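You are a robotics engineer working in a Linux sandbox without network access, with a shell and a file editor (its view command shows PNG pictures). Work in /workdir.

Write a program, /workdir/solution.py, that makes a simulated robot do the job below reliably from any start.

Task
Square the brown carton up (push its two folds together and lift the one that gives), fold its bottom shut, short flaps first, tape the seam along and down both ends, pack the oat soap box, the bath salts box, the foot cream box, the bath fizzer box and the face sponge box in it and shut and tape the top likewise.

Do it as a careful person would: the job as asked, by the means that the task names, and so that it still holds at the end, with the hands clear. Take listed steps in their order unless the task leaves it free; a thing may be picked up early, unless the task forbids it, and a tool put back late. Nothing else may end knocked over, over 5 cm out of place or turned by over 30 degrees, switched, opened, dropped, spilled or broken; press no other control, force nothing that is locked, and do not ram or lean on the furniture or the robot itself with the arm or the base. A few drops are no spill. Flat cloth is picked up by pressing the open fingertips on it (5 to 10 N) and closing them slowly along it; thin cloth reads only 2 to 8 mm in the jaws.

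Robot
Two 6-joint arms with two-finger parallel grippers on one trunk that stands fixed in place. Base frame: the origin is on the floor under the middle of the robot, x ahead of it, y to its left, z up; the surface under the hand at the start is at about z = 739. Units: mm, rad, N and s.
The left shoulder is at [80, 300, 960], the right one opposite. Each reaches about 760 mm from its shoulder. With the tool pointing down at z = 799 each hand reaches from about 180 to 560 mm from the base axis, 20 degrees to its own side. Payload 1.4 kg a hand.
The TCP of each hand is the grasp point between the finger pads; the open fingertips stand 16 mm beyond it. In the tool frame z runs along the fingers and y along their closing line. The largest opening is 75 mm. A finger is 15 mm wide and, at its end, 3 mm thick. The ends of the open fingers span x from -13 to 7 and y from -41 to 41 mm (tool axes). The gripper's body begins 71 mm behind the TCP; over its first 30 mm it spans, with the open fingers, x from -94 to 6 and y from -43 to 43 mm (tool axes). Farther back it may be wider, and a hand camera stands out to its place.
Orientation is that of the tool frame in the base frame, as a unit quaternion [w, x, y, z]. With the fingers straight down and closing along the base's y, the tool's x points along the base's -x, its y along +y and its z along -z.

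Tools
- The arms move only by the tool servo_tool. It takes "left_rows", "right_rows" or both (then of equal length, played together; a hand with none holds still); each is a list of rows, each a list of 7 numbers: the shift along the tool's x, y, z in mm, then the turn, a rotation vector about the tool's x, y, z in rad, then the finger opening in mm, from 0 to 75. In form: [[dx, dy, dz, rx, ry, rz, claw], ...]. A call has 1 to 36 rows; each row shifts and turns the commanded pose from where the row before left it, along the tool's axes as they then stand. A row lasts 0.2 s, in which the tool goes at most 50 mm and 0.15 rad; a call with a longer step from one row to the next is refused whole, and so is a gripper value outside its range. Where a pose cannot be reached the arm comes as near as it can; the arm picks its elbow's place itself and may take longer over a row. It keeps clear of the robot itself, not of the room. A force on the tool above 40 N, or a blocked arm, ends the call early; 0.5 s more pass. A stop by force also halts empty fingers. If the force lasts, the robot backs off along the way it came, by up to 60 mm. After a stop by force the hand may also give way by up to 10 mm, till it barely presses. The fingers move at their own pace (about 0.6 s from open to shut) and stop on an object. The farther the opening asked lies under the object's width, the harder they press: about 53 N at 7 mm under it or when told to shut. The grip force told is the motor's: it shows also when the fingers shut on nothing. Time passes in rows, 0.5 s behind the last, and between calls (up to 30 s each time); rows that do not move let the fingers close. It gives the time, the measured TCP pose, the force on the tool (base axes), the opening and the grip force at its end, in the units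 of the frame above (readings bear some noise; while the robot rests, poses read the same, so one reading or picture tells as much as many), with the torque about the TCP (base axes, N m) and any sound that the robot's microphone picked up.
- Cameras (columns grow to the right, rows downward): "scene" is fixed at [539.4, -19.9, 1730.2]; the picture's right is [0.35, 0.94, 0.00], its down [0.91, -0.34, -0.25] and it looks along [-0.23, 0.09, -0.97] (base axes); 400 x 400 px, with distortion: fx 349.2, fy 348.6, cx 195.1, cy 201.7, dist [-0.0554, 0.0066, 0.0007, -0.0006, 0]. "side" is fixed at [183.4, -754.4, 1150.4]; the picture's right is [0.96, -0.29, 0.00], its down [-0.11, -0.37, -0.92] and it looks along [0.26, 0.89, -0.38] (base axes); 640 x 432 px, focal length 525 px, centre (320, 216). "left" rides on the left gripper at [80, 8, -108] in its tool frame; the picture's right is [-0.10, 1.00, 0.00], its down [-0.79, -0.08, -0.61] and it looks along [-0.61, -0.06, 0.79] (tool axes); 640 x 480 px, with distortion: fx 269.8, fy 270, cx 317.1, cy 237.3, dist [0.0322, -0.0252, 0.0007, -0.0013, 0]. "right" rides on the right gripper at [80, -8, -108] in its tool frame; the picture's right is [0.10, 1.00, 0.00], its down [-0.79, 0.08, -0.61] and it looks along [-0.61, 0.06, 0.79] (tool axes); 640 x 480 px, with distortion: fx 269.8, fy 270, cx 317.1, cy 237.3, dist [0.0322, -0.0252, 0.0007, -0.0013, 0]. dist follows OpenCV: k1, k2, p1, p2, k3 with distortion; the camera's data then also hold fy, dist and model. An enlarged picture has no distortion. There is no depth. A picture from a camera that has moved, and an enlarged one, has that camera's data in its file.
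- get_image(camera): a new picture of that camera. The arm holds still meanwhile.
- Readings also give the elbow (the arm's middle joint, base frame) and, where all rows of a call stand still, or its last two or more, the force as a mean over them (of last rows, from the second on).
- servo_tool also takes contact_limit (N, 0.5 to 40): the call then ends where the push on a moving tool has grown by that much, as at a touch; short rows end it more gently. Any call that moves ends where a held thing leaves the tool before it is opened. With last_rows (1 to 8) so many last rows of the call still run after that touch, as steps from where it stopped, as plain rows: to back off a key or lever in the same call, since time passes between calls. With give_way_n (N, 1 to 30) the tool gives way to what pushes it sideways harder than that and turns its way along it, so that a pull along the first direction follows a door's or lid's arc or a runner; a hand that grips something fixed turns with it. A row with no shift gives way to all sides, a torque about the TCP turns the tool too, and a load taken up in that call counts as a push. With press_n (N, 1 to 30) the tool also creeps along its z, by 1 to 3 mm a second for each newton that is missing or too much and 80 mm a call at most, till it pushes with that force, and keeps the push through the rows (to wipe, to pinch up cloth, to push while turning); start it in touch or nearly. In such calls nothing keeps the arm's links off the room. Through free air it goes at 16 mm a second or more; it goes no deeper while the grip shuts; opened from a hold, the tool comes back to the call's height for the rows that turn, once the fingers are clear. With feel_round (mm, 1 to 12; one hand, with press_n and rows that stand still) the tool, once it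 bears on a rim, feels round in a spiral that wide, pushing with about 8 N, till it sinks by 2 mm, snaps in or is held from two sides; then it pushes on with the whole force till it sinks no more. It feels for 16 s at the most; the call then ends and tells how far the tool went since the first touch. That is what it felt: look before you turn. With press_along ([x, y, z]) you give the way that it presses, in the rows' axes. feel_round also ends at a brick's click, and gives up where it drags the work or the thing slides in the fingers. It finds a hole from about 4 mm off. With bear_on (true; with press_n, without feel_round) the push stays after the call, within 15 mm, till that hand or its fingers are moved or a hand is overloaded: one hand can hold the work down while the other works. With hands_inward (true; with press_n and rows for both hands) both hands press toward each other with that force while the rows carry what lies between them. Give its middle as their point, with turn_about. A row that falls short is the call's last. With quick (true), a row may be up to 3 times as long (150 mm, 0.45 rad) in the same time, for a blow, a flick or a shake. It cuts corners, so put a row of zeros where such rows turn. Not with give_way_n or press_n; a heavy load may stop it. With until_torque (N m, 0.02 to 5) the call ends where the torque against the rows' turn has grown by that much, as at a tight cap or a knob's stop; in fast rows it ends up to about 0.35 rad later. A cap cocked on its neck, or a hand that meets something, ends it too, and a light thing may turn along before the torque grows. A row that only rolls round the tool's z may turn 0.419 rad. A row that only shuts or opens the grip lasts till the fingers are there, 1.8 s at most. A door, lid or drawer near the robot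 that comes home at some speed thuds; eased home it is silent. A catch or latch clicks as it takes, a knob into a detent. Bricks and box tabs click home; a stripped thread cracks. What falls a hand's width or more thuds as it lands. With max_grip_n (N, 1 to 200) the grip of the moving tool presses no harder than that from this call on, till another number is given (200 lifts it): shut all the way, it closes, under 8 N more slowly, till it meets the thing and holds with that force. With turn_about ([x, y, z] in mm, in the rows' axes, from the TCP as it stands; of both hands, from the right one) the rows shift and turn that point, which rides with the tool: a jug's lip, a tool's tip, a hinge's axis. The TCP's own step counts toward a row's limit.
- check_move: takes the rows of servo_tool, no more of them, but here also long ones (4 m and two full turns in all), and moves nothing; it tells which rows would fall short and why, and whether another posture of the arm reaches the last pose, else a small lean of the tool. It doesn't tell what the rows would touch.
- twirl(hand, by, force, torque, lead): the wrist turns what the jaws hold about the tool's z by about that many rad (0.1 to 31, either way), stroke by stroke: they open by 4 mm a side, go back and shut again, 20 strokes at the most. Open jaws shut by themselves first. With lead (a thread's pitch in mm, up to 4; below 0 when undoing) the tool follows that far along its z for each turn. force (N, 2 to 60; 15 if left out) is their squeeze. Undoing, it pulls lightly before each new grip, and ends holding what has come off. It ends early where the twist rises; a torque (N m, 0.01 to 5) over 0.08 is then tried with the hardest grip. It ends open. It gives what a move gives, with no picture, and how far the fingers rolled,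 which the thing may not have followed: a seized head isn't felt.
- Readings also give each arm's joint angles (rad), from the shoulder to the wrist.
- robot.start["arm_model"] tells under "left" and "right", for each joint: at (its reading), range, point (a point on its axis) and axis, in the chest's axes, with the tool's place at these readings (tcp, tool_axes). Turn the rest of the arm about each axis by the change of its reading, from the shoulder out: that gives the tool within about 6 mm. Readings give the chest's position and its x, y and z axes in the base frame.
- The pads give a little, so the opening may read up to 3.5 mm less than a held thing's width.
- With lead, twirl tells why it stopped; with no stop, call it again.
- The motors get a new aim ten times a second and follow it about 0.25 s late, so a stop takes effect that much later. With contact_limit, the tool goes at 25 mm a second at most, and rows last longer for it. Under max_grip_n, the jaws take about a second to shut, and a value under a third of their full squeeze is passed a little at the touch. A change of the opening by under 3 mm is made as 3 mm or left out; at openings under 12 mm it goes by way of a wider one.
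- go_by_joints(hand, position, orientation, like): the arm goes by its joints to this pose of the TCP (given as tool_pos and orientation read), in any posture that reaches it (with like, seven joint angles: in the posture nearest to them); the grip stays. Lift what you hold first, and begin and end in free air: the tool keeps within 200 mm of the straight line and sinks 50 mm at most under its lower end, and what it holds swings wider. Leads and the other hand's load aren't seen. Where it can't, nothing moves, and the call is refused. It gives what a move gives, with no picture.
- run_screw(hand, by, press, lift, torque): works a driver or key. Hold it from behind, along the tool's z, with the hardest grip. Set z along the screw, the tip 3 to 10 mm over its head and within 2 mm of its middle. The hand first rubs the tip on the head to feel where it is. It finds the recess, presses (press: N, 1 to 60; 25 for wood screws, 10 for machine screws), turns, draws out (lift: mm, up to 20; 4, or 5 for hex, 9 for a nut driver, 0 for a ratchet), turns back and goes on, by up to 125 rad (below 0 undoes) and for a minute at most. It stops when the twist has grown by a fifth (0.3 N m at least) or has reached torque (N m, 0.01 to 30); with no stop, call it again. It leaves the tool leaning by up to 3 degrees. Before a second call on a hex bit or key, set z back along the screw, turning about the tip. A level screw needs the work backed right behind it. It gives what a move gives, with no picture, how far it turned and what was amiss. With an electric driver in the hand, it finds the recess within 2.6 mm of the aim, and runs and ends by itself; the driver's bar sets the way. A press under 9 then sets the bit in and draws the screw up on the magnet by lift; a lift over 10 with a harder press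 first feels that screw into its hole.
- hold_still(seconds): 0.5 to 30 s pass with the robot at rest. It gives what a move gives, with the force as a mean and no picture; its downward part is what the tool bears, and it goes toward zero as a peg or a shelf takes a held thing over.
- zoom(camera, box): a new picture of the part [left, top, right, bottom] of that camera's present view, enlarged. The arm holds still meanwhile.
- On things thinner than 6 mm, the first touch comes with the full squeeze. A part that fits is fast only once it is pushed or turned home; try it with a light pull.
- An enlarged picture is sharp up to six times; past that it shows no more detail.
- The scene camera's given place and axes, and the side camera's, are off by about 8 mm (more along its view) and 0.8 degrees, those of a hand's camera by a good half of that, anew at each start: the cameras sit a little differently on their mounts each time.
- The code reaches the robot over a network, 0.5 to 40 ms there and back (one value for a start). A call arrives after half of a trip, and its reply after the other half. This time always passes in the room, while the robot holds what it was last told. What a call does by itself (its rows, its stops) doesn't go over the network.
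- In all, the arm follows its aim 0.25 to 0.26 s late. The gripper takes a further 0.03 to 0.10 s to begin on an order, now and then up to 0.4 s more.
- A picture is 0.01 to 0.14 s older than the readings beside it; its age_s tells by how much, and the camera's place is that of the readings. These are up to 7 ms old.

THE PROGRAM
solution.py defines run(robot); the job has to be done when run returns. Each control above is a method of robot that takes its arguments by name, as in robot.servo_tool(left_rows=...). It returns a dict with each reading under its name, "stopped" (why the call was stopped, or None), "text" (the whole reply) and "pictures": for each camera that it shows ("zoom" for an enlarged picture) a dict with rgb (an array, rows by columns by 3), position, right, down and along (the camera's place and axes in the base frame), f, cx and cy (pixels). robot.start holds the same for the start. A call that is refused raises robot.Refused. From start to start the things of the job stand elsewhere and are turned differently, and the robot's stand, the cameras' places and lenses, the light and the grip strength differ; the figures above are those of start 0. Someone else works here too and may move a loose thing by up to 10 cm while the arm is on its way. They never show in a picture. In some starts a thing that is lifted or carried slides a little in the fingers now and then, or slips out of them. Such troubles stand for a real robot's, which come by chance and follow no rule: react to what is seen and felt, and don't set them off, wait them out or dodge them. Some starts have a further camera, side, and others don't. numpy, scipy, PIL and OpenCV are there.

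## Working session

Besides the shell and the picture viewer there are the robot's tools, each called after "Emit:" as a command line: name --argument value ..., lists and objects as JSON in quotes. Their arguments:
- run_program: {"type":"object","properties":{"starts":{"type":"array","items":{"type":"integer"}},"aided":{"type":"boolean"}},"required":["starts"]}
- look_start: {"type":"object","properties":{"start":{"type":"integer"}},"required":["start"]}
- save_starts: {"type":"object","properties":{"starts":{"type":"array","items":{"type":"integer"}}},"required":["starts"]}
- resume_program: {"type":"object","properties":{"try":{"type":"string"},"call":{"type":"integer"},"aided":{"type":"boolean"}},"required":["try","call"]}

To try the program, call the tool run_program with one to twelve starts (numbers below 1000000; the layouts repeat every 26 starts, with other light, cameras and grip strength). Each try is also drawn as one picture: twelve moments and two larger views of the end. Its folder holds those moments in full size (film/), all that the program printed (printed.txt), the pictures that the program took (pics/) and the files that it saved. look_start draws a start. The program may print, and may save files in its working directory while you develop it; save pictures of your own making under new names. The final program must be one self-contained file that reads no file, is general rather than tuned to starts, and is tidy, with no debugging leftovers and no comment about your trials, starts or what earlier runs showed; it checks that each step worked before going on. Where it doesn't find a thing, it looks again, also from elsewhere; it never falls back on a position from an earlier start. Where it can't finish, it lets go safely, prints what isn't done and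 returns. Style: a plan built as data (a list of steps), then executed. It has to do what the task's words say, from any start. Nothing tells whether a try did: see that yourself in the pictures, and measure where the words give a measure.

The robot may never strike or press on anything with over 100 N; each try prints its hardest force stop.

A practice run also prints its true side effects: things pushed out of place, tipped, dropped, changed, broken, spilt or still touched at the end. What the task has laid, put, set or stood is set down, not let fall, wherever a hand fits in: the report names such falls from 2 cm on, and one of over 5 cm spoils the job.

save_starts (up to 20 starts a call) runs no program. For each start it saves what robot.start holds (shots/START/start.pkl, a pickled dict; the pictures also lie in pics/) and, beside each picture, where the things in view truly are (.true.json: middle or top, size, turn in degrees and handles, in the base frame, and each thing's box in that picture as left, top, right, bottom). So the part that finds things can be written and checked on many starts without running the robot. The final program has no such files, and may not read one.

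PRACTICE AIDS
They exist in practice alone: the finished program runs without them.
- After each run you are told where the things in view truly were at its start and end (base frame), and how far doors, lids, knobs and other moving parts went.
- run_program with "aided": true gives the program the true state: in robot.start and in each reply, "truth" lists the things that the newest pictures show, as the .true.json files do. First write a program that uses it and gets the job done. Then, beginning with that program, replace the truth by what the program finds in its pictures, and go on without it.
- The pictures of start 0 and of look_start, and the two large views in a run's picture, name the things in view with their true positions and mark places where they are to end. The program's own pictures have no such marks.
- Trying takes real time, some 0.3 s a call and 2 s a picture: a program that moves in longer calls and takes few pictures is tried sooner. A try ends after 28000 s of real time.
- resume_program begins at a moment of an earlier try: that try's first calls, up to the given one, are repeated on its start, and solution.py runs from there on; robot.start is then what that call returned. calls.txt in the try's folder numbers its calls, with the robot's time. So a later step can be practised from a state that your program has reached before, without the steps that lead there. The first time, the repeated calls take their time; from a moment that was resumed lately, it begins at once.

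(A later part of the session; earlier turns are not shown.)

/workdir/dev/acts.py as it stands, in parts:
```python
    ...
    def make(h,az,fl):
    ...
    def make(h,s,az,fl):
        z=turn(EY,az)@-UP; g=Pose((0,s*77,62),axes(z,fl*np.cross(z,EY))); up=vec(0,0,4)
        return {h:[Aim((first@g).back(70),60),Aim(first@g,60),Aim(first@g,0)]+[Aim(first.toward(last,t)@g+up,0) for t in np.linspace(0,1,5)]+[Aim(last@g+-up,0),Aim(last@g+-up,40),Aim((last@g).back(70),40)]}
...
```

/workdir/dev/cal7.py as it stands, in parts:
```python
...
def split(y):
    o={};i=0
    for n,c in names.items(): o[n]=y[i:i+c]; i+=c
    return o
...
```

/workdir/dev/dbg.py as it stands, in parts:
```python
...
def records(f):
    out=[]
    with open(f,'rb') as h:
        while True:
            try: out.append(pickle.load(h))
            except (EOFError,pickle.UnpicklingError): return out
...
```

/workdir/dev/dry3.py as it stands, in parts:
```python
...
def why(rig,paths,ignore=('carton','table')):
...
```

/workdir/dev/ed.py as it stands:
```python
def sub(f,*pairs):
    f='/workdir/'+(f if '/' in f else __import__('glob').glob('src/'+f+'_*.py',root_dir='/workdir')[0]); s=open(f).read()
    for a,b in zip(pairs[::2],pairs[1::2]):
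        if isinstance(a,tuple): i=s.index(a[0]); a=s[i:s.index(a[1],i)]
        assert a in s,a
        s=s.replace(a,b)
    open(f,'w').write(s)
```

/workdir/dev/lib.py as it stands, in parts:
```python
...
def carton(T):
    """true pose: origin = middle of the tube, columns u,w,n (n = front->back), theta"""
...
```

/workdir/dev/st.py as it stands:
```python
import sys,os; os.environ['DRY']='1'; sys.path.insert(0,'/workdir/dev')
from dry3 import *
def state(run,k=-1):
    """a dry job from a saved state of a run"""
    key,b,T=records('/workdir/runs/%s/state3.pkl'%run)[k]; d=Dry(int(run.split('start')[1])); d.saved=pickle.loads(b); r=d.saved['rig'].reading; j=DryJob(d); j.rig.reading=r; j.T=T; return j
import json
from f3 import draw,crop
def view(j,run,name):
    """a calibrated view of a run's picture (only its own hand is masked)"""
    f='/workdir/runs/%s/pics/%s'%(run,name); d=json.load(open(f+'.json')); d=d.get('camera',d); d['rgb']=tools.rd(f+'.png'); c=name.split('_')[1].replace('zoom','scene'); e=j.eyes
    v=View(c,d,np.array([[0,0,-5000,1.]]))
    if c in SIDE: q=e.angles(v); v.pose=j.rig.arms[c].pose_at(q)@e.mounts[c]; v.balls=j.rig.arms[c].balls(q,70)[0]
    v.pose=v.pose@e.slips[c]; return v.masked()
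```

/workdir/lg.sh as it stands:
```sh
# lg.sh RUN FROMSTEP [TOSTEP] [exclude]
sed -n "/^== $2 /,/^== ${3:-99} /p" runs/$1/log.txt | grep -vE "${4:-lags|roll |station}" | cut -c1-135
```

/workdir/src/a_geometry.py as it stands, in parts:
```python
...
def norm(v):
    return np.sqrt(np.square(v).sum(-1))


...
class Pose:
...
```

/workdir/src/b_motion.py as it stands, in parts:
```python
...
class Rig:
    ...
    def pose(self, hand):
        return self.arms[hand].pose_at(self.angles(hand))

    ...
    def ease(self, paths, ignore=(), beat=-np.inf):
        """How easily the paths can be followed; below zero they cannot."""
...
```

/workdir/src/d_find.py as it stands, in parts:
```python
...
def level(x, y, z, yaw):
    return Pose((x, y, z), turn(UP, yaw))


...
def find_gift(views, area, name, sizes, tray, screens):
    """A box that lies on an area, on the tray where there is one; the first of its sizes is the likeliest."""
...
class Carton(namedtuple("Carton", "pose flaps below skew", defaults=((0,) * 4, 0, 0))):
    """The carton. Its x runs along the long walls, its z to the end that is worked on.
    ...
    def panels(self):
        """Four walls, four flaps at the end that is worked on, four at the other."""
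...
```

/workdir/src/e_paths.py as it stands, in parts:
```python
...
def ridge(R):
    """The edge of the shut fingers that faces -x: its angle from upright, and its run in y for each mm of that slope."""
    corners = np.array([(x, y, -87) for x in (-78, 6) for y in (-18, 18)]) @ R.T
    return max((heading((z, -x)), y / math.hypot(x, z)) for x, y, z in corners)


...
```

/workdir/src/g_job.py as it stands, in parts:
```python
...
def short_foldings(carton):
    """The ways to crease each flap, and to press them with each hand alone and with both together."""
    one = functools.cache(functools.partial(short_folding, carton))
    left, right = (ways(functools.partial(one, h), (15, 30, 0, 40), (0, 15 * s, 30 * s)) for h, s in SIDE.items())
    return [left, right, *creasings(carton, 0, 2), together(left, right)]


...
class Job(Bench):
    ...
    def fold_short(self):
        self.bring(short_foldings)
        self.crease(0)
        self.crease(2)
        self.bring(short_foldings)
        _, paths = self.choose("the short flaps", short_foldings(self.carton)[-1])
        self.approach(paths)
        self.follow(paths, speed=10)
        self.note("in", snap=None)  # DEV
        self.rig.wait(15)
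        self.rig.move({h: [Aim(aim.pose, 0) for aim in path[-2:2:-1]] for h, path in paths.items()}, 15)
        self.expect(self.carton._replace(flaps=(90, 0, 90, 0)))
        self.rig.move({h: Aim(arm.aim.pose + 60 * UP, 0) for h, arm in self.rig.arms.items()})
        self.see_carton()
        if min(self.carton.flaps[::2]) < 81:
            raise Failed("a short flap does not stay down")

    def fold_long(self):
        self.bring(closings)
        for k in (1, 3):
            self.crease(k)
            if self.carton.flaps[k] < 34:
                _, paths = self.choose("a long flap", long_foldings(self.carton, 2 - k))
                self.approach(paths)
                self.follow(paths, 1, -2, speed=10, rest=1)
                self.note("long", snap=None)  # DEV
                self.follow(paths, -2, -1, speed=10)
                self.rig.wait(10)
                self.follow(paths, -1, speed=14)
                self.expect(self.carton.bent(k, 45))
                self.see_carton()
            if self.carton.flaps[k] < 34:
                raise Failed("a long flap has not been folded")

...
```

```bash
cd /workdir && for r in runs/091_* runs/089_*; do grep -A1 "a long flap 0" $r/log.txt | grep -v '^--' | paste - - | sed -E 's/  a long flap//; s/ +/ /g; s/w0 //; s/ w-?[0-9]+ th[0-9.]+//' | head -4 | sed "s/^/$(basename $r | sed 's/_start/s/')/" | cut -c1-165; done | awk 'NR%4==1 || NR%4==2' | head -50
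```

```text
091s17 0.39 (0 left ([ 0.5 0.7 -0.5] 61 -0.996)) 	#247 long L e[-5 1 -5] F[ 0 -1 13] c[502 92 860] az159 fb90 lb90 rb90
091s17 0.19 (80 left ([ 0.5 -0.7 -0.5] 56.8 1.46)) 	#272 long L e[-6 3 -7] F[ 0 2 13] c[502 79 860] az156 kb90 fb46 lb90 rb90 kt-1
091s19 0.39 (0 left ([ 0.5 0.7 -0.5] 61 -0.996)) 	#201 long L e[-4 4 -5] F[-1 0 14] c[493 7 866] az159 fb90 lb90 rb90
091s19 0.36 (80 right ([ 0.5 -0.7 -0.5] 61.3 1.18)) 	#226 long R e[ -5 -1 -12] F[ 0 1 11] c[494 -1 866] az157 kb90 fb46 lb90 rb90 kt1
091s2 0.51 (0 right ([-0.1 0.9 -0.5] 65.1 -1.1)) 	#250 long R e[-1 1 -7] F[ 0 0 12] c[479 -96 859] az143 kb-1 fb90 lb90 rb90
091s2 0.38 (80 right ([ 0.5 -0.7 -0.5] 61.3 1.18)) 	#275 long R e[-2 -1 -7] F[-1 3 12] c[ 481 -100 859] az142 kb90 fb46 lb90 rb90 kt1
091s21 0.41 (0 right ([ 0. 0.7 -0.7] 58 -0.807)) 	#200 long R e[-7 -3 -9] F[-1 0 12] c[489 -97 873] az149 fb90 lb90 rb90
091s21 0.39 (80 right ([ 0.5 -0.7 -0.5] 61.3 1.18)) 	#227 long R e[ -6 -1 -10] F[ 0 0 12] c[ 486 -115 873] az148 kb90 fb45 lb90 rb90 kt2
091s23 0.83 (45 left ([ 0.5 0.7 -0.5] 57.1 -0.817)) 	#265 long L e[-5 1 -6] F[ 0 0 13] c[507 76 857] az-18 kb90 lb90 rb90
091s23 0.19 (80 left ([ 0.5 -0.7 -0.5] 56.8 1.46)) 	#290 long L e[-6 3 -8] F[-1 0 13] c[508 70 857] az-21 kb46 fb90 lb90 rb91 ft-1
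091s27 0.38 (0 left ([ 0.5 0.7 -0.5] 61 -0.996)) 	#182 long L e[-4 3 -7] F[-1 0 14] c[480 -21 868] az-16 kb90 lb90 rb90
091s27 0.38 (80 right ([ 0.5 -0.7 -0.5] 61.3 1.18)) 	#207 long R e[ -5 -1 -10] F[-1 0 12] c[482 -27 868] az-18 kb46 fb90 lb90 rb90 ft1
091s30 0.42 (0 right ([ 0. 0.7 -0.7] 58 -0.807)) 	#258 long R e[-5 -9 1] F[-2 -3 14] c[438 4 867] az-1 kb64 lb88 rb88 kt-5
091s30 0.36 (0 left ([ 0.5 0.7 -0.5] 61 -0.996)) 	#283 long L e[-10 1 -7] F[-2 0 13] c[437 13 867] az-1 kb90 lb90 rb90 ft3
091s32 0.43 (0 right ([ 0. 0.7 -0.7] 58 -0.807)) 	#241 long R e[-6 1 0] F[-4 -4 12] c[ 469 -106 869] az151 fb60 lb89 rb87 ft-1 lt1
091s32 0.42 (0 right ([ 0. 0.7 -0.7] 58 -0.807)) 	#309 long R e[-10 1 -1] F[-1 -1 13] c[ 488 -115 869] az151 fb60 lb89 rb87 ft-2 lt1
091s34 0.44 (0 left ([ 0.5 0.7 -0.5] 61 -0.996)) 	#216 long L e[-7 1 -7] F[ 0 1 14] c[486 -18 872] az155 fb90 lb90 rb90
091s34 0.38 (80 right ([ 0.5 -0.7 -0.5] 61.3 1.18)) 	#241 long R e[ -5 -3 -11] F[-1 1 14] c[484 -26 872] az156 kb90 fb46 lb90 rb90
091s35 0.56 (0 right ([-0.1 0.9 -0.5] 65.1 -1.1)) 	#197 long R e[-3 -1 -8] F[ 2 0 14] c[ 474 -149 868] az145 fb90 lb90 rb90 ft2
091s35 0.38 (80 right ([ 0.5 -0.7 -0.5] 61.3 1.18)) 	#222 long R e[-5 -3 -9] F[-1 1 16] c[ 473 -175 868] az141 kb90 fb46 lb90 rb90 kt2
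091s39 0.40 (0 left ([ 0.5 0.7 -0.5] 61 -0.996)) 	#198 long L e[ 0 5 -6] F[ 0 0 12] c[485 -26 868] az158 fb90 lb90 rb90
091s39 0.38 (80 right ([ 0.5 -0.7 -0.5] 61.3 1.18)) 	#223 long R e[-4 -4 -8] F[-1 1 13] c[486 -29 868] az157 kb90 fb46 lb90 rb90 ft2
089s0 0.38 (0 left ([-0.1 0.9 -0.5] 65.1 -1.1)) 	#228 long L e[ -3 9 -10] F[-4 3 14] c[476 -81 866] az140 fb90 lb90 rb90
089s0 0.27 (80 right ([ 0.5 -0.7 -0.5] 61.3 1.18)) 	#253 long R e[-3 -2 -8] F[ 1 1 14] c[476 -85 866] az139 kb90 fb47 lb90 rb90 kt1
089s14 0.35 (0 left ([-0.1 0.9 -0.5] 65.1 -1.1)) 	#196 long L e[ 0 9 -10] F[-2 2 14] c[461 -78 870] az135 fb90 lb90 rb90
089s14 0.21 (80 right ([ 0.5 -0.7 -0.5] 61.3 1.18)) 	#221 long R e[-3 1 -9] F[ 1 -1 11] c[462 -82 870] az134 kb90 fb46 lb90 rb90 lt1
089s17 0.45 (0 left ([ 0.5 0.7 -0.5] 61 -0.996)) 	#246 long L e[-3 4 -5] F[-1 0 13] c[520 53 860] az154 fb90 lb90 rb90
089s17 0.19 (80 left ([ 0.5 -0.7 -0.5] 56.8 1.46)) 	#271 long L e[-5 7 -7] F[ 0 1 13] c[519 41 860] az151 kb90 fb46 lb90 rb90 kt-2 lt1
089s19 0.46 (0 left ([ 0.5 0.7 -0.5] 61 -0.996)) 	#286 long L e[-2 1 -5] F[ 1 0 15] c[481 13 866] az164 kb-1 fb90 lb90 rb90
089s19 0.38 (80 right ([ 0.5 -0.7 -0.5] 61.3 1.18)) 	#311 long R e[ -7 -2 -13] F[-2 0 11] c[487 13 866] az165 kb90 fb46 lb90 rb90 kt1 ft2
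089s20 0.47 (0 left ([-0.1 0.9 -0.5] 65.1 -1.1)) 	#198 long L e[-5 5 -9] F[-2 2 13] c[ 465 -111 872] az132 fb90 lb90 rb90
089s20 0.27 (80 right ([ 0.5 -0.7 -0.5] 61.3 1.18)) 	#223 long R e[ 1 -1 -9] F[ 1 3 13] c[ 463 -117 872] az131 kb90 fb46 lb90 rb90
089s21 0.50 (0 right ([-0.1 0.9 -0.5] 65.1 -1.1)) 	#199 long R e[-4 1 -8] F[ 2 1 12] c[488 -86 873] az144 fb90 lb90 rb90 ft1
089s21 0.38 (80 right ([ 0.5 -0.7 -0.5] 61.3 1.18)) 	#224 long R e[-4 0 -9] F[ 0 1 13] c[489 -90 873] az144 kb90 fb46 lb90 rb90 kt2
089s5 0.42 (0 left ([ 0. 0.7 -0.7] 58 -0.807)) 	#243 long L e[-12 -5 -1] F[-3 0 13] c[515 -5 861] az138 fb63 lb89 rb87 ft-3
089s5 0.36 (0 left ([ 0.5 0.7 -0.5] 61 -0.996)) 	#284 long L e[-2 1 -6] F[ 0 0 12] c[502 -36 861] az151 fb90 lb90 rb90
089s7 0.57 (0 right ([-0.1 0.9 -0.5] 65.1 -1.1)) 	#200 long R e[-3 4 -8] F[ 0 -1 13] c[479 13 862] az-17 kb90 lb90 rb90 kt1 lt1
089s7 0.38 (80 right ([ 0.5 -0.7 -0.5] 61.3 1.18)) 	#225 long R e[ -5 -3 -10] F[-2 0 14] c[477 5 862] az-18 kb46 fb90 lb90 rb90 kt2 ft2
```

```bash
cd /workdir && cat dev/dbg.py | head -70; grep -n "^24[0-9] " runs/091_start32/calls.txt | cut -c1-100; ls runs/091_start32/pics | grep -v json | sed -n 50,75p | tr '\n' ' '
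```

```text
import sys,os,glob,pickle,time,copy; sys.path[:0]=['/workdir/src','/workdir/dev','/workdir']
from c_vision import *
from lib import carton as _carton
np.set_printoptions(precision=1,suppress=True,linewidth=170)
DRY=bool(os.environ.get('DRY'))
import b_motion as _b
_new=_b.Load.__new__
_b.Load.__new__=lambda c,*a,**k:_new(c,*(a if len(a)!=4 else (('tape gun','handle')*(a[1]>3),Pose(),*a)),**k)
_b.Arm.push,_b.Arm.astray=ZERO,False
def records(f):
    out=[]
    with open(f,'rb') as h:
        while True:
            try: out.append(pickle.load(h))
            except (EOFError,pickle.UnpicklingError): return out
class Spy:
    """wraps the robot: keeps truth, reports odd texts, saves state for resuming"""
    def __init__(s,robot):
        s._r=robot; s.Refused=robot.Refused; s.T={}; s.keep=None; s.step=0; s.start=robot.start; s.n=0
        if 'left_tool_pos' not in s.start: s.start=robot.hold_still(seconds=.5)
        s._note(s.start); s.last=s.start
    def __reduce__(s): return (int,())
    def _note(s,r):
        if r.get('truth'): s.T={**s.T,**{t['name'].replace('brown carton ',''):t for t in r['truth']}}
    @staticmethod
    def key(r): return (r['clock'],*r['left_tool_pos'],*r['right_tool_pos'])
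    def saved(s):
        if DRY: return s._r.saved
        key=s.key(s.start)
        if key[0]<1: return None
        for f in sorted(glob.glob('/workdir/runs/*/state3.pkl'))[::-1]:
            K=[(k,b) for k,b,T in records(f) if -.45<=key[0]-k[0]<35 and np.abs(np.array(k[1:])-key[1:]).max()<2.0]
            if K:
                s.step=min((abs(int(t)-key[0]),int(k)) for k,t in re.findall(r'== (\d+) .*\((\d+) s',open(f.replace('state3.pkl','log.txt')).read()))[1]
                return pickle.loads(K[-1][1])
        print('no saved state')
    def save(s,now=False):
        if now and s.keep and not DRY:
            with open('state3.pkl','ab') as f: pickle.dump((s.key(s.last),pickle.dumps(s.keep()),s.T),f)
    def __getattr__(s,n):
        f=getattr(s._r,n)
        def g(**k):
            s.n+=1
            r=f(**k)
            if 'left_tool_pos' in r: s.last=r
            if n=='servo_tool':
                s.T={}
                for l in r['text'].split('\n'):
                    if l and not l.startswith(('left_','right_','clock','chest','heard: rip')) and 'joints allow' not in l and 'stops so far' not in l: print('  >>',l[:250])
            s._note(r); return r
        return g
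def true_carton(T,end):
    """Carton from truth; end=-1: z toward the bottom end, +1: toward the top end"""
    from d_find import Carton
    c,R,th,o=_carton(T); z=R[:,1]*end; x=-R[:,0]; e='bottom' if end<0 else 'top'
    names=['left','front','right','back'] if end<0 else ['left','back','right','front']
    return Carton(Pose(c,axes(z,x)),tuple(T.get('%s %s flap'%(n,e),{}).get('now',np.nan) for n in names),90*(end>0),(th-90)*end)
def st(rig,n='',hands=SIDE):
    if DRY: return
    T=rig.robot.T; o=[n]
    for h in hands: o.append('%s e%s F%s w%.0f'%(h[0].upper(),np.round(rig.pose(h)@rig.arms[h].load.contact-rig.arms[h].aim.pose@rig.arms[h].load.contact).astype(int),np.round(rig.force(h)).astype(int),rig.width(h)))
    try:
        c,R,th,_=_carton(T); o.append('c%s az%d w%d th%.1f'%(np.round(c).astype(int),heading(-R[:,0]),np.degrees(np.arcsin(np.clip(R[2,1],-1,1))),th))
    except Exception: pass
    o.append(' '.join('%s%d'%(''.join(x[0] for x in k.replace('back','kack').split()[:2]),round(T[k]['now'])) for k in sorted(T,key=lambda k:k.split()[::-1]) if 'flap' in k and abs(T[k]['now'])>1))
    print(*o,flush=True)
def snap(rig,n,hands=SIDE,at=None,span=450):
    T={}
    if at is not None and 'side' in rig.cams:
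        v=View('side',rig.cams['side'],None); h=min(215,span/2*v.focal[0]/norm(at-v.pose.p)); u,w=np.clip(v.pixels(at),h,v.size-h)
240:240 525.1 s servo_tool
241:241 529.0 s servo_tool
242:242 529.0 s get_image
243:243 530.6 s servo_tool
244:244 541.1 s hold_still
245:245 542.8 s servo_tool
246:246 549.0 s servo_tool
247:247 551.3 s servo_tool
248:248 551.3 s zoom
249:249 551.3 s get_image
165_right.png 170_scene.png 177_zoom.png 178_left.png 179_right.png 180_zoom.png 181_scene.png 182_zoom.png 183_left.png 184_right.png 188_zoom.png 189_left.png 190_right.png 194_zoom.png 195_scene.png 196_zoom.png 197_left.png 198_right.png 203_zoom.png 204_left.png 205_right.png 225_zoom.png 226_left.png 227_right.png 231_scene.png 238_zoom.png 
```

```bash
cd /workdir && python3 - <<'E'
import sys; sys.path.insert(0,'dev')
from st import *
for R,s,r in ROOFS: print(R[:,2].round(2).tolist(),R[:,0].round(2).tolist(),round(s,1),round(r,2))
E
cat runs/0[789]*/log.txt | grep -A1 "a long flap 0" | grep -v '^--' | paste - - | sed -E 's/.*flap [0-9.]+ \((-?[0-9]+) ([a-z]+) \((\[[^]]*\]) ([0-9.]+).*th[0-9.]+/\3 \4 \1 |/' | awk -F'|' '{n=split($2,a," "); ok=0; for(i=1;i<=n;i++) if (a[i] ~ /^[fk][bt](5[5-9]|6[0-9]|7[0-9]|8[0-5])$/) ok=1; c[$1]++; f[$1]+=ok} END {for(k in c) print k,c[k],f[k]}' | sort
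```

```text
[0.26, 0.0, -0.97] [0.84, -0.5, 0.22] 56.3 0.2
[0.26, 0.0, -0.97] [0.97, -0.0, 0.26] 56.9 0.15
[0.26, 0.0, -0.97] [0.84, 0.5, 0.22] 56.3 -0.2
[0.5, 0.0, -0.87] [0.43, -0.87, 0.25] 62.1 0.57
[0.5, 0.0, -0.87] [0.43, 0.87, 0.25] 62.1 -0.57
[0.42, 0.27, -0.87] [0.81, -0.53, 0.23] 65.2 0.03
[0.42, 0.27, -0.87] [0.4, 0.8, 0.44] 66.1 -0.85
[0.21, 0.45, -0.87] [0.98, -0.05, 0.21] 61.4 -0.49
[0.21, 0.45, -0.87] [0.82, 0.4, 0.41] 62.1 -1.04
[0.21, 0.45, -0.87] [0.44, 0.74, 0.5] 61.4 -1.14
[0.21, -0.45, -0.87] [0.44, -0.74, 0.5] 61.4 1.14
[0.21, -0.45, -0.87] [0.82, -0.4, 0.41] 62.1 1.04
[0.21, -0.45, -0.87] [0.98, 0.05, 0.21] 61.4 0.49
[0.42, -0.27, -0.87] [0.4, -0.8, 0.44] 66.1 0.85
[0.42, -0.27, -0.87] [0.81, 0.53, 0.23] 65.2 -0.03
[0.71, 0.0, -0.71] [-0.35, -0.87, -0.35] 57.1 0.04
[0.71, 0.0, -0.71] [-0.0, -1.0, -0.0] 56.7 -0.07
[0.71, 0.0, -0.71] [0.0, 1.0, 0.0] 56.7 -0.88
[0.71, 0.0, -0.71] [-0.35, 0.87, -0.35] 57.1 -0.04
[0.65, 0.27, -0.71] [-0.1, 0.96, 0.27] 65.3 -1.41
[0.5, 0.5, -0.71] [0.55, -0.81, -0.18] 57.2 0.12
[0.27, 0.65, -0.71] [0.88, -0.46, -0.09] 60.5 -0.28
[0.0, 0.71, -0.71] [1.0, -0.0, -0.0] 58.0 -0.81
[-0.0, -0.71, -0.71] [1.0, -0.0, -0.0] 58.0 0.81
[0.27, -0.65, -0.71] [0.88, 0.46, -0.09] 60.5 0.28
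[0.5, -0.5, -0.71] [0.55, 0.81, -0.18] 57.2 -0.12
[0.65, -0.27, -0.71] [-0.1, -0.96, 0.27] 65.3 1.41
[0.87, 0.0, -0.5] [-0.5, 0.0, -0.87] 63.9 0.21
[0.82, 0.28, -0.5] [-0.55, 0.15, -0.82] 65.0 -0.51
[0.82, 0.28, -0.5] [-0.4, -0.34, -0.85] 66.4 -0.12
[0.68, 0.53, -0.5] [-0.69, 0.24, -0.68] 63.3 -0.9
[0.68, 0.53, -0.5] [-0.48, -0.2, -0.86] 60.7 -0.39
[0.68, 0.53, -0.5] [-0.13, -0.58, -0.8] 65.8 -0.48
[0.68, 0.53, -0.5] [-0.72, 0.62, -0.33] 67.7 -0.74
[0.47, 0.73, -0.5] [-0.85, 0.23, -0.47] 56.8 -1.46
[0.47, 0.73, -0.5] [-0.23, -0.45, -0.86] 57.1 -0.82
[0.47, 0.73, -0.5] [0.23, -0.65, -0.73] 61.0 -1.0
[0.47, 0.73, -0.5] [0.62, -0.68, -0.39] 60.8 -1.24
[0.47, 0.73, -0.5] [-0.85, 0.52, -0.05] 61.3 -1.18
[0.21, 0.84, -0.5] [0.9, -0.37, -0.24] 63.9 -0.48
[-0.07, 0.86, -0.5] [1.0, 0.04, -0.07] 65.1 -1.1
[-0.07, -0.86, -0.5] [1.0, -0.04, -0.07] 65.1 1.1
[0.21, -0.84, -0.5] [0.9, 0.37, -0.24] 63.9 0.48
[0.47, -0.73, -0.5] [-0.85, -0.23, -0.47] 56.8 1.46
[0.47, -0.73, -0.5] [-0.85, -0.52, -0.05] 61.3 1.18
[0.47, -0.73, -0.5] [0.62, 0.68, -0.39] 60.8 1.24
[0.47, -0.73, -0.5] [0.23, 0.65, -0.73] 61.0 1.0
[0.47, -0.73, -0.5] [-0.23, 0.45, -0.86] 57.1 0.82
[0.68, -0.53, -0.5] [-0.69, -0.24, -0.68] 63.3 0.9
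[0.68, -0.53, -0.5] [-0.72, -0.62, -0.33] 67.7 0.74
[0.68, -0.53, -0.5] [-0.13, 0.58, -0.8] 65.8 0.48
[0.68, -0.53, -0.5] [-0.48, 0.2, -0.86] 60.7 0.39
[0.82, -0.28, -0.5] [-0.55, -0.15, -0.82] 65.0 0.51
[0.82, -0.28, -0.5] [-0.4, 0.34, -0.85] 66.4 0.12
[0.07, 0.96, -0.26] [0.89, -0.18, -0.42] 64.7 -0.79
[0.07, -0.96, -0.26] [0.89, 0.18, -0.42] 64.7 0.79
  a long flap 0.36 (left ([-0.  -0.7 -0.7] 58)) 	#92 long L e[3 0 3] F[-1  1  0] w0 c[450 -87 856] az137 w-89 th88.3 kb43 fb46 lb88 rb88 kt-2 1 0
  a long flap 0.36 (left 0 ([ 0.5  0.7 -0.5] 61)) 	#204 long L e[ 1 -2  7] F[-3  2  0] w0 c[502 -32 869] az148 w-89 th89.5 fb56 lb88 rb88 ft2 1 0
  a long flap 0.37 (left ([-0.  -0.7 -0.7] 58)) 	#52 long L e[0 0 2] F[0 1 0] w0 c[475 -45 856] az140 w-89 th87.4 kb-2 fb48 lb89 rb88 1 0
  a long flap 0.37 (left 0 ([ 0.   0.7 -0.7] 58)) 	#247 long L e[-1 -3  9] F[-2  0  0] w0 c[511 -42 868] az138 w-86 th92.3 kb-3 fb42 lb86 rb90 ft-3 lt-1 1 0
  a long flap 0.37 (left 0 ([ 0.5  0.7 -0.5] 61)) 	#174 long L e[ 2 -2  5] F[ 0  0 -1] w0 c[480  21 869] az156 w-89 th87.4 kb-2 fb58 lb89 rb87 1 0
  a long flap 0.37 (left 80 ([-0.1 -0.9 -0.5] 65.1)) 	#374 long L e[ 3 -2  7] F[0 1 0] w0 c[488 -50 868] az139 w-89 th88.1 kb51 fb44 lb88 rb88 kt8 lt1 1 0
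  a long flap 0.38 (left 80 ([-0.1 -0.9 -0.5] 65.1)) 	#190 long L e[ 3 -1  6] F[ 0 -1  0] w0 c[ 501 -108  864] az138 w-89 th89.0 kb56 fb45 lb87 rb88 kt2 1 0
  a long flap 0.39 (left 0 ([ 0.   0.7 -0.7] 58)) 	#940 long L e[-5 -3 -2] F[-2  0 -1] w0 c[ 464 -142  790] az128 w89 th89.0 kb90 lb90 kt57 lt87 rt88 1 0
  a long flap 0.39 (left 80 ([-0.1 -0.9 -0.5] 65.1)) 	#133 long L e[ 3 -1  6] F[ 0 -1 -1] w0 c[458 -78 856] az126 w-89 th88.2 kb56 fb45 lb88 rb88 kt1 1 0
  a long flap 0.41 (left 0 ([-0.1  0.9 -0.5] 65.1)) 	#179 long L e[ 5 -1  7] F[ 2 -1  0] w0 c[ 498 -105  864] az140 w-89 th88.3 kb-3 fb56 lb88 rb87 ft2 1 0
  a long flap 0.42 (left 80 ([-0.1 -0.9 -0.5] 65.1)) 	#802 long L e[0 2 0] F[ 0  2 -2] w0 c[515 -35 782] az145 w89 th88.4 kb90 fb90 lb90 kt45 ft56 lt88 rt88 1 0
  a long flap 0.43 (left 0 ([ 0.5  0.7 -0.5] 61)) 	#363 long L e[ 2 -2  4] F[0 0 0] w0 c[487 -37 868] az142 w-89 th88.7 kb-6 fb58 lb88 rb88 ft2 lt1 1 0
  a long flap 0.44 (left 0 ([ 0.1  1.  -0.3] 57.1)) 	#791 long L e[ 0 -1  5] F[ 0 -1 -1] w0 c[516 -36 782] az144 w89 th88.4 kb90 fb90 lb90 kt58 lt87 rt88 1 0
  a long flap 0.44 (left 0 ([ 0.5  0.7 -0.5] 61)) 	#122 long L e[1 0 5] F[-1  1  1] w0 c[474 -65 856] az138 w-89 th87.7 kb-2 fb59 lb89 rb88 ft1 1 0
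  a long flap 0.45 (left 80 ([-0.1 -0.9 -0.5] 65.1)) 	#185 long L e[ 3 -1  3] F[0 0 1] w0 c[477   0 869] az150 w-89 th87.8 kb50 fb45 lb88 rb89 kt1 1 0
  a long flap 0.46 (left 80 ([-0.1 -0.9 -0.5] 65.1)) 	#215 long L e[ 2 -4  9] F[0 0 1] w0 c[495 -46 869] az145 w-89 th88.3 kb49 fb44 lb88 rb88 kt1 1 0
  a long flap 0.55 (left ([ 0.5  0.7 -0.5] 61)) 	#21 long L e[0 0 3] F[ 1 -1  0] w0 c[476 -45 856] az140 w-89 th87.4 kb-2 fb-1 lb86 rb88 1 0
  a long flap 0.55 (left ([ 0.5  0.7 -0.5] 61)) 	#81 long L e[ 1 -2  4] F[-2  2 -1] w0 c[476 -46 856] az140 w-89 th88.2 kb-2 fb59 lb89 rb88 ft2 1 0
  a long flap 0.60 (left 80 ([ 0.5  0.7 -0.5] 56.8)) 	#282 long L e[-2  5 -5] F[1 1 0] w0 c[524 -59 865] az136 w-89 th89.5 kb44 fb28 lb86 rb90 kt8 ft-2 lt-1 1 0
  a long flap 0.69 (left 80 ([ 0.5  0.7 -0.5] 56.8)) 	#306 long L e[-1  6 -7] F[ 0 -2 -1] w0 c[536 -70 865] az143 w-89 th89.5 kb44 fb28 lb86 rb90 kt8 ft-2 lt-1 1 0
  a long flap 0.69 (left 80 ([ 0.5 -0.7 -0.5] 56.8)) 	#951 long L e[ -5   5 -12] F[ 0  0 -1] w0 c[ 471 -158  790] az127 w89 th89.0 kb90 lb90 rb90 kt44 ft1 lt86 rt88 1 0
  a long flap 0.70 (left 80 ([ 0.5 -0.7 -0.5] 56.8)) 	#975 long L e[ -4   7 -11] F[ 0 -2  0] w0 c[ 474 -178  790] az131 w89 th89.0 kb90 lb90 rb90 kt44 lt86 rt88 1 0
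  a long flap 0.70 (left 80 ([ 0.5 -0.7 -0.5] 56.8)) 	#999 long L e[ -5   8 -15] F[ 1 -1 -1] w0 c[ 479 -198  790] az134 w89 th89.0 kb90 lb90 rb90 kt44 ft7 lt86 rt88 1 0
  a long flap 0.74 (left 0 ([ 0.1 -1.  -0.3] 57.1)) 	#258 long L e[2 0 6] F[1 0 0] w0 c[501 -55 865] az138 w-89 th89.2 kb57 fb28 lb87 rb90 kt8 lt-1 1 0
[ 0.   0.7 -0.7] 58 0  21 8
[ 0.5  0.7 -0.5] 56.8 45  1 0
[ 0.5  0.7 -0.5] 57.1 45  2 1
[ 0.5  0.7 -0.5] 61 0  12 2
[ 0.5  0.7 -0.5] 61.3 80  2 0
[ 0.5 -0.7 -0.5] 56.8 80  8 3
[ 0.5 -0.7 -0.5] 61.3 80  42 9
[-0.  -0.7 -0.7] 58 0  1 0
[-0.1  0.9 -0.5] 65.1 0  19 7
```

```bash
cd /workdir && for r in runs/091_* runs/089_*; do grep -A1 "the short flaps -\?0" $r/log.txt | grep -v '^--' | paste - - | sed -E 's/  the short flaps//; s/ +/ /g; s/w0 //g; s/ w-?[0-9]+ th[0-9.]+//; s/F\[[^]]*\]//g; s/ kb90 fb90 lb90 rb90//' | head -2 | sed "s/^/$(basename $r | sed 's/_start/s/')/" | cut -c1-135; done | head -40; cat > /tmp/t1.py <<'E'
import sys; sys.path.insert(0,'/workdir/dev')
from st import *
j=state('091_start32',4); c=j.carton._replace(flaps=(24,1,23,1),pose=level(427,-155,j.carton.pose.p[2],122))
for h,w in zip(SIDE,short_foldings(c)[:2]):
    for o in w.options:
        e=j.rig.ease(w.make(*o),('carton','table','other arm'))
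        if e>0: print(h,o,'%.2f'%e,end=''); why(j.rig,w.make(*o))
E
python3 /tmp/t1.py
```

```text
091s17 0.21 ((15 30) (30 -15)) 	#169 in L e[-2 7 -1]  R e[-3 -3 -2]  c[498 144 860] az70 lb143 rb143
091s17 0.36 ((15 0) (15 -30)) 	#659 in L e[-3 10 -2]  R e[-3 -5 -3]  c[485 130 785] az90 lt146 rt143
091s19 0.27 ((15 15) (30 -30)) 	#134 in L e[-1 7 2]  R e[-2 -6 -2]  c[422 179 866] az98 kb1 lb143 rb143
091s19 0.54 ((15 15) (15 0)) 	#746 in L e[-3 8 -1]  R e[-5 -7 -4]  c[465 105 792] az80 lt143 rt146
091s2 0.37 ((15 0) (15 -30)) 	#194 in L e[-6 3 -1]  R e[ 2 -7 -1]  c[436 -82 859] az117 kb-1 fb-1 lb144 rb143
091s2 0.17 ((15 30) (15 0)) 	#808 in L e[ 3 11 -2]  R e[-8 -4 -4]  c[436 -82 785] az43 lt143 rt146
091s21 0.41 ((15 0) (15 -15)) 	#141 in L e[-3 6 -4]  R e[-5 -6 -2]  c[441 -85 873] az103 lb145 rb144
091s21 0.58 ((15 15) (15 0)) 	#685 in L e[4 8 1]  R e[-13 -3 -2]  c[388 -28 799] az59 lt143 rt146
091s23 0.24 ((30 30) (15 0)) 	#159 in L e[4 6 2]  R e[-6 -6 -6]  c[478 141 857] az57 kb1 lb143 rb147
091s23 0.23 ((15 0) (15 -30)) 	#904 in L e[ 1 10 -2]  R e[-5 -7 -3]  c[501 153 783] az-88 lt144 rt146
091s27 0.24 ((15 30) (15 0)) 	#122 in L e[1 7 1]  R e[-6 -4 -4]  c[452 -18 868] az55 kb1 lb143 rb146
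091s27 0.48 ((15 0) (15 0)) 	#733 in L e[-5 8 -7]  R e[-5 -6 -4]  c[434 21 794] az-100 lt146 rt146
091s30 0.40 ((15 30) (15 0)) 	#183 in L e[3 8 2]  R e[-6 -7 -1]  c[423 -66 867] az62 lb144 rb146
091s30 0.18 ((15 30) (15 0)) 	#819 in L e[6 9 3]  R e[-7 -4 -3]  c[420 -71 794] az41 kb90 lb90 rb90 kt-1 lt143 rt145
091s32 0.27 ((15 0) (30 -30)) 	#142 in L e[-4 5 -3]  R e[-5 -6 45]  c[ 427 -152 870] az121 fb11 lb145 rb73 lt1
091s32 0.27 ((15 0) (30 -30)) 	 >> stopped in row 18 (left hand): the force on the tool passed its limit at 50 N (the readings are from
091s34 0.45 ((15 15) (15 0)) 	#152 in L e[-1 8 -1]  R e[-8 -4 -5]  c[445 91 872] az78 lb143 rb146
091s34 0.45 ((15 15) (15 0)) 	#633 in L e[-1 10 1]  R e[-9 -7 -4]  c[483 74 798] az70 lt143 rt146
091s35 0.26 ((30 15) (15 -30)) 	#140 in L e[-2 3 -1]  R e[-11 -8 -4]  c[ 453 -169 868] az109 lb143 rb144
091s38 0.17 ((15 0) (30 -30)) 	#171 in L e[-6 4 0]  R e[ -3 -12 -3]  c[425 -8 865] az137 kb-1 fb-1 lb144 rb143
091s39 0.40 ((15 15) (15 0)) 	#121 in L e[0 6 1]  R e[-5 -8 -3]  c[458 58 868] az70 lb143 rb146
091s39 0.44 ((15 15) (15 0)) 	#656 in L e[-1 8 -2]  R e[-6 -7 -3]  c[476 72 794] az78 lt144 rt145
089s0 0.37 ((15 0) (15 0)) 	#168 in L e[-1 8 0]  R e[-7 -8 -4]  c[412 -83 866] az82 lb145 rb147
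089s0 0.18 ((15 30) (15 0)) 	#800 in L e[3 8 0]  R e[-7 -3 -2]  c[433 2 792] az40 lt143 rt145
089s14 0.27 ((15 0) (30 -30)) 	#153 in L e[-4 5 -3]  R e[ 6 -5 3]  c[372 -82 870] az135 lb145 rb143 lt1
089s14 0.17 ((15 30) (15 0)) 	#747 in L e[-2 9 -2]  R e[-8 -4 -1]  c[426 -65 796] az46 lt143 rt145
089s17 0.27 ((15 15) (30 -30)) 	#156 in L e[0 8 0]  R e[-2 -5 1]  c[489 128 860] az81 lb143 rb143 lt1
089s17 0.28 ((15 0) (15 -30)) 	#641 in L e[-3 8 -5]  R e[-3 -8 -2]  c[477 134 785] az103 lt146 rt144
089s19 0.22 ((15 0) (15 -30)) 	#224 in L e[-2 4 -1]  R e[ 2 -10 -2]  c[419 132 866] az119 kb-2 fb-2 lb144 rb144
089s2 0.23 ((15 0) (30 -30)) 	#137 in L e[-7 3 -5]  R e[ 4 -6 2]  c[457 -70 859] az122 lb145 rb144
089s20 0.39 ((15 0) (15 -30)) 	#157 in L e[-6 2 -5]  R e[-2 -8 -2]  c[452 -96 872] az114 lb145 rb144
089s20 0.23 ((15 30) (15 0)) 	#740 in L e[-3 12 2]  R e[-8 -4 -4]  c[ 439 -116 798] az61 kb90 lb90 rb90 kt-2 lt143 rt146
089s21 0.37 ((15 0) (15 -15)) 	#141 in L e[-3 7 -4]  R e[-6 -5 -2]  c[438 -80 873] az105 lb145 rb143
089s23 0.19 ((15 30) (30 0)) 	#135 in L e[2 8 2]  R e[-4 -4 -6]  c[430 210 857] az70 lb144 rb145
089s5 0.25 ((15 30) (15 0)) 	#166 in L e[2 7 1]  R e[-10 -3 -7]  c[494 82 861] az64 lb144 rb146
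089s5 0.45 ((15 0) (15 0)) 	#802 in L e[ 0 9 -3]  R e[-6 -7 -3]  c[470 66 787] az83 lt146 rt146
089s7 0.33 ((15 30) (15 0)) 	#139 in L e[2 6 0]  R e[-8 -5 -4]  c[424 23 862] az51 lb144 rb146
089s7 0.48 ((15 15) (15 0)) 	#675 in L e[-6 8 -3]  R e[-8 -5 -5]  c[463 8 788] az-106 lt146 rt143
left (15, 0) 0.36    left 0.53:reach 0.54:reach 0.43:reach 0.37:reach 0.36:reach 0.39:reach 0.47:reach 0.57:reach
left (15, 15) 0.31    left 0.42:reach 0.43:reach 0.33:reach 0.31:reach 0.33:reach 0.39:reach 0.47:reach 0.58:reach
left (15, 30) 0.19    left 0.25:reach 0.28:reach 0.19:reach 0.20:reach 0.25:reach 0.34:reach 0.40:near0 0.40:near0
left (30, 0) 0.37    left 0.53:reach 0.54:reach 0.43:reach 0.38:reach 0.37:reach 0.39:reach 0.47:reach 0.57:reach
left (30, 15) 0.23    left 0.29:reach 0.32:reach 0.23:reach 0.26:reach 0.31:reach 0.39:reach 0.47:reach 0.58:reach
left (0, 0) 0.34    left 0.48:reach 0.49:reach 0.39:reach 0.34:reach 0.35:reach 0.39:reach 0.47:reach 0.57:reach
left (0, 15) 0.34    left 0.49:reach 0.49:reach 0.39:reach 0.34:reach 0.35:reach 0.39:reach 0.47:reach 0.58:reach
left (0, 30) 0.30    left 0.43:reach 0.45:reach 0.34:reach 0.30:reach 0.30:reach 0.34:reach 0.40:near0 0.40:near0
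left (40, 0) 0.38    left 0.50:reach 0.51:reach 0.41:reach 0.38:reach 0.38:reach 0.39:reach 0.47:reach 0.57:reach
left (40, 15) 0.14    left 0.17:reach 0.22:reach 0.14:reach 0.22:reach 0.30:reach 0.39:reach 0.47:reach 0.58:reach
right (15, -30) 0.20    right 0.20:j3 0.34:j5 0.40:j5 0.38:j3 0.35:j3 0.32:j3 0.38:j3 0.40:near0
right (30, -30) 0.27    right 0.30:j5 0.37:j5 0.43:j5 0.46:j5 0.27:near0 0.32:j3 0.38:j3 0.40:near0
right (40, -30) 0.13    right 0.34:j5 0.40:j5 0.45:j5 0.31:near0 0.13:near0 0.32:j3 0.38:j3 0.40:near0
```

```bash
cd /workdir && python3 - <<'E'
import sys; sys.path.insert(0,'dev')
from ed import sub
sub('e','''ROOFS = [(R, *ridge(R)) for R in TURNS if 56 < ridge(R)[0] < 68 and abs(ridge(R)[1]) < 1.5]''',
'''ROOFS = [(R, *ridge(R)) for R in TURNS if R[2, 2] > -0.6 and 56 < ridge(R)[0] < 68 and abs(ridge(R)[1]) < 1.5]''',
'''    s, path, near = SIDE[hand], [], Carton(carton.pose).panels()[5:8:2]
''','''    s, path = SIDE[hand], []
    near = [Block(pose, half + 3 * EX) for pose, half in Carton(carton.pose).panels()[5:8:2]]
''')
E
sh lg.sh 091_start17 18 99 'lags'; sh lg.sh 091_start17 17 18 'lags|roll|station' | grep -E "gun|relay|grip"; sh lg.sh 091_start17 6 7 'lags|roll|station' | grep -E "gun|relay|grip"; sh lg.sh 091_start17 0 1 | grep gun;  sh lg.sh 091_start27 14 15 'lags'
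```

```text
== 18 put the tape gun (1830 s, #900)
  relay 0.25 (0.205 890,-109/24 [ 0.8  0.  -0.6]) 
   saw tape gun 512,-378 az-114 | err 34,98,-12 a179.3
put the tape gun back: the tape gun has been moved out of the hand's reach
  tips [360.5 -66.3 189.7] [-230.6  236.9  -13.9] [630, 465, 283, 220]
#904 L e[ 1 -1  4] F[ 1  1 -1] w74 R e[ 1  1 -5] F[1 0 0] w60 c[533  51 785] az152 w89 th89.9 kb90 rb90 kt90 rt90
   saw carton 535,55 az151 sk-0.4 f90,90,90,90 q60 | err -2,-10,4 a-20.5 sk-0.1 f90,90,-99,90
   saw tape gun 722,-58 az75
put the tape gun back: the arm has no room for moving the tape gun
  tips [-11.8 131.4 125. ] [ 23.8 338.  132.4] [630, 465, 281]
#921 L e[0 1 2] F[-2  1  0] w74 R e[-1  3 -5] F[ 0 -1 -1] w75 c[533  52 785] az152 w89 th89.9 kb90 lb90 rb90 kt90 ft90 lt90 rt90
   saw carton 535,55 az151 sk-0.1 f90,90,90,90 q60 | err -2,-9,4 a-20.5 sk-0.1 f90,90,-99,90
   saw tape gun 719,-55 az76
put the tape gun back: the arm has no room for moving the tape gun
  tips [ 88.6  52.7 104.3] [  3.1 290.9 155.9] [630, 465, 281]
#939 L e[0 0 0] F[ 0 -1  0] w74 R e[ 0  4 -3] F[2 1 0] w75 c[533  52 785] az153 w89 th89.9 kb90 fb90 lb90 kt90 ft90 lt90 rt90
   saw carton 535,55 az151 sk-0.5 f90,90,90,90 q60 | err -2,-9,4 a-20.6 sk-0.1 f90,90,-99,90
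   saw tape gun 720,-56 az76
put the tape gun back: the arm has no room for moving the tape gun
  tips [ 89.3  50.2 106.7] [  2.9 292.4 154.6] [630, 465, 281]
#957 L e[1 2 3] F[-2  2  1] w74 R e[-1  2 -4] F[0 0 0] w75 c[533  52 785] az153 w89 th89.9 kb90 fb90 lb90 kt90 ft90 lt90 rt90
STOPPED
   saw tape gun 736,-71 az66 | err 17,9,-12 a2.5
  grip  ([-0. -1. -3.] 21.8 57) 
   saw tape gun 745,-68 az66 | err 18,8,-11 a0.9
== 18 put the tape gun (1830 s, #900)
  relay -0.00 (0.399 727,-61/66 [ 0.7  0.  -0.7]) 
   saw tape gun 902,-107 az26 | err 13,9,1 a1.0
   saw tape gun 904,-108 az25 | err 14,9,1 a0.6
  grip  ([-1.  1. -1.] 21.8 56.9) 
   saw tape gun 733,-57 az64 | err 11,22,-5 a-0.1
   saw tape gun 728,-71 az65 | err 10,6,-5 a1.0
   saw tape gun 729,-71 az65 | err 10,6,-5 a0.7
  grip  ([-1.  1. -0.] 21.8 57) 
   saw tape gun 739,-72 az66 | err 19,8,-12 a2.2
   saw tape gun 890,-109 az24
== 14 pack the bath fizzer (1169 s, #613)
  relay 0.25 (0.34 393,265/109 [-0.7  0.  -0.7]) 
   saw bath fizzer box 712,335 az68 | err 5,-1,0 a-0.1
   saw bath fizzer box 712,335 az158 | err 5,-1,0 a-0.1
  grip  ([ 0.  0. -0.] 47.8 23.8) 
  load  (0.6 -0 0.9 0.5) 
  load  (-0 0.2 -0.8 -2) 
   saw bath fizzer box 411,122 az110 | err 22,-146,0 a0.2
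  packing the bath fizzer box -0.15 None 
pack the bath fizzer box: the arms have no room for packing the bath fizzer box
  tips [253.7 104.5 -19.3] [-333.2  126.5  168.3] [630, 568]
#631 L e[-5 -2 -3] F[ 1  1 -1] w70 R e[ 1  0 -2] F[ 0  1 -1] w75 c[435  23 793] az-100 w89 th90.0 kb90 fb90 rb90
   saw carton 436,22 az79 sk-0.6 f-1,-1,1,2 q56 | err 1,-1,2 a-179.8 sk0.0 f0,1,0,0
   saw bath fizzer box NOTHING 
   saw bath fizzer box 391,267 az110 | err 2,-1,0 a0.5
  packing the bath fizzer box 0.24 (5 0 0 0 20) 
   saw bath fizzer box 410,127 az108 | err 21,-141,0 a-1.7
pack the bath fizzer box: the bath fizzer box has been moved out of the hand's reach
  tips [231.4  90.5 -20.5] [-331.8  131.1  168.8] [630, 571, 220]
#659 L e[-2 -1 -2] F[-1  0  0] w70 R e[ 0  1 -1] F[ 0  0 -1] w75 c[436  23 794] az-98 w89 th90.0 kb90 fb90 rb90
   saw carton 436,22 az79 sk-0.6 f0,-1,1,2 q56 | err 1,-1,2 a-180.0 sk0.0 f0,1,0,0
   saw bath fizzer box NOTHING 
   saw bath fizzer box 391,268 az18 | err 2,0,0 a-1.6
  packing the bath fizzer box 0.24 (5 0 180 0 20) 
   saw bath fizzer box 389,269 az110 | err 0,1,0 a0.8
  grip  ([1. 1. 1.] 47.8 24.7) 
  load  (-1.7 -0 1 0.1) 
  load  (0.6 0 0.6 0.7) 
  low  [ 0.  0. -1.] 
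  bath fizzer box  0.642 
   saw bath fizzer box 406,26 az79 | err 1,-1,2 a0.5
   in: soap [ -3 -49 -30] 0 salts [ -2  50 -27] 0 cream [ -1  -3 -30] 0 fizzer [  2 -29   6] -89 sponge [-1 37  7] 0
== 15 fold the short top (1287 s, #705)
```

```bash
cd /workdir && cat > /tmp/t2.py <<'E'
import sys; sys.path.insert(0,'/workdir/dev')
from st import *
for r in sys.argv[1:]:
    o=[]
    for k,(what,views,T,c,h,B,P) in enumerate(records('/workdir/runs/%s/views.pkl'%r)):
        if what in GIFTS and what in B and what in T and (c is None or norm((T[what]['centre']-c.pose.p)[:2])>130):
            x,y,_=B[what].pose.p
            f=find_gift(views,Block(Pose((x,y,h)),vec(130,130,0)),what,[2*B[what].half],B['gift tray'],[b for n,b in B.items() if n in ("leaflet", "tape gun", "handle", "carton")])
            o.append('%d:%s%d:%d/%s'%(k,what.split()[1][:2],len(views),100*find_gift.support,'%d'%norm(f.pose.p-T[what]['centre']) if f else '-'))
    print(r[4:],*o)
E
python3 /tmp/t2.py 091_start27 091_start17 091_start19 091_start23 091_start2 091_start39; cat /tmp/dry1.txt
```

```text
start27 2:so9:63/0 3:sa9:78/1 4:cr9:77/1 5:fi9:62/1 6:sp9:78/1 40:sa1:79/2 43:sa1:70/2 44:sa1:79/1 48:so1:75/5 49:so1:76/4 52:so1:78/0 53:so1:79/0 63:cr1:80/1 66:cr1:79/0 67:cr1:74/0 71:sp1:77/1 74:sp1:74/0 75:sp1:72/1 79:fi1:77/5 80:fi1:75/5 83:fi1:29/148 86:fi4:60/2 87:fi3:67/2 88:fi1:31/142 91:fi4:59/1 92:fi3:66/2 93:fi1:72/1
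start17 2:so9:80/3 3:sa9:68/2 4:cr9:86/3 5:fi9:73/3 6:sp9:77/3 47:sa1:76/3 51:so1:80/5 57:cr1:79/3 61:sp1:76/3 62:sp1:77/3 66:fi1:73/3
start19 2:so9:64/5 3:sa9:74/2 4:cr9:82/1 5:fi9:71/1 6:sp9:82/2 47:sa1:82/2 51:so1:74/1 52:so1:71/1 55:so4:71/- 56:so3:71/- 57:so3:43/2 58:so1:74/1 61:so1:80/1 62:so1:76/1 66:so4:76/1 67:so3:69/1 68:so1:80/1 74:cr1:74/1 77:cr1:71/1 78:cr1:79/1 82:sp1:73/1 86:fi1:59/1
start23 2:so9:77/3 3:sa9:80/4 4:cr9:83/4 5:fi9:53/5 6:sp9:80/4 63:sa1:73/2 64:sa1:74/2 67:sa1:57/2 68:sa1:59/2 72:so1:75/2 73:so1:73/2 76:so1:76/4 77:so1:72/3 83:cr1:80/4 87:sp1:75/5 91:fi1:54/7 92:fi1:45/7 96:fi4:67/6 97:fi3:65/4 98:fi1:69/4
start2 2:so9:78/2 3:sa9:57/0 4:cr9:73/1 5:fi9:69/2 6:sp9:70/1 53:sa1:74/2 57:so1:70/2 71:cr1:79/2 75:sp1:75/16 76:sp1:77/17 80:fi1:79/1 81:fi1:80/2
start39 2:so9:70/0 3:sa9:82/0 4:cr9:82/0 5:fi9:70/0 6:sp9:71/0 44:sa1:83/1 48:so1:71/1 52:so4:79/0 53:so3:71/0 54:so1:68/1 60:cr1:79/1 64:sp1:74/1 68:fi1:71/1
```

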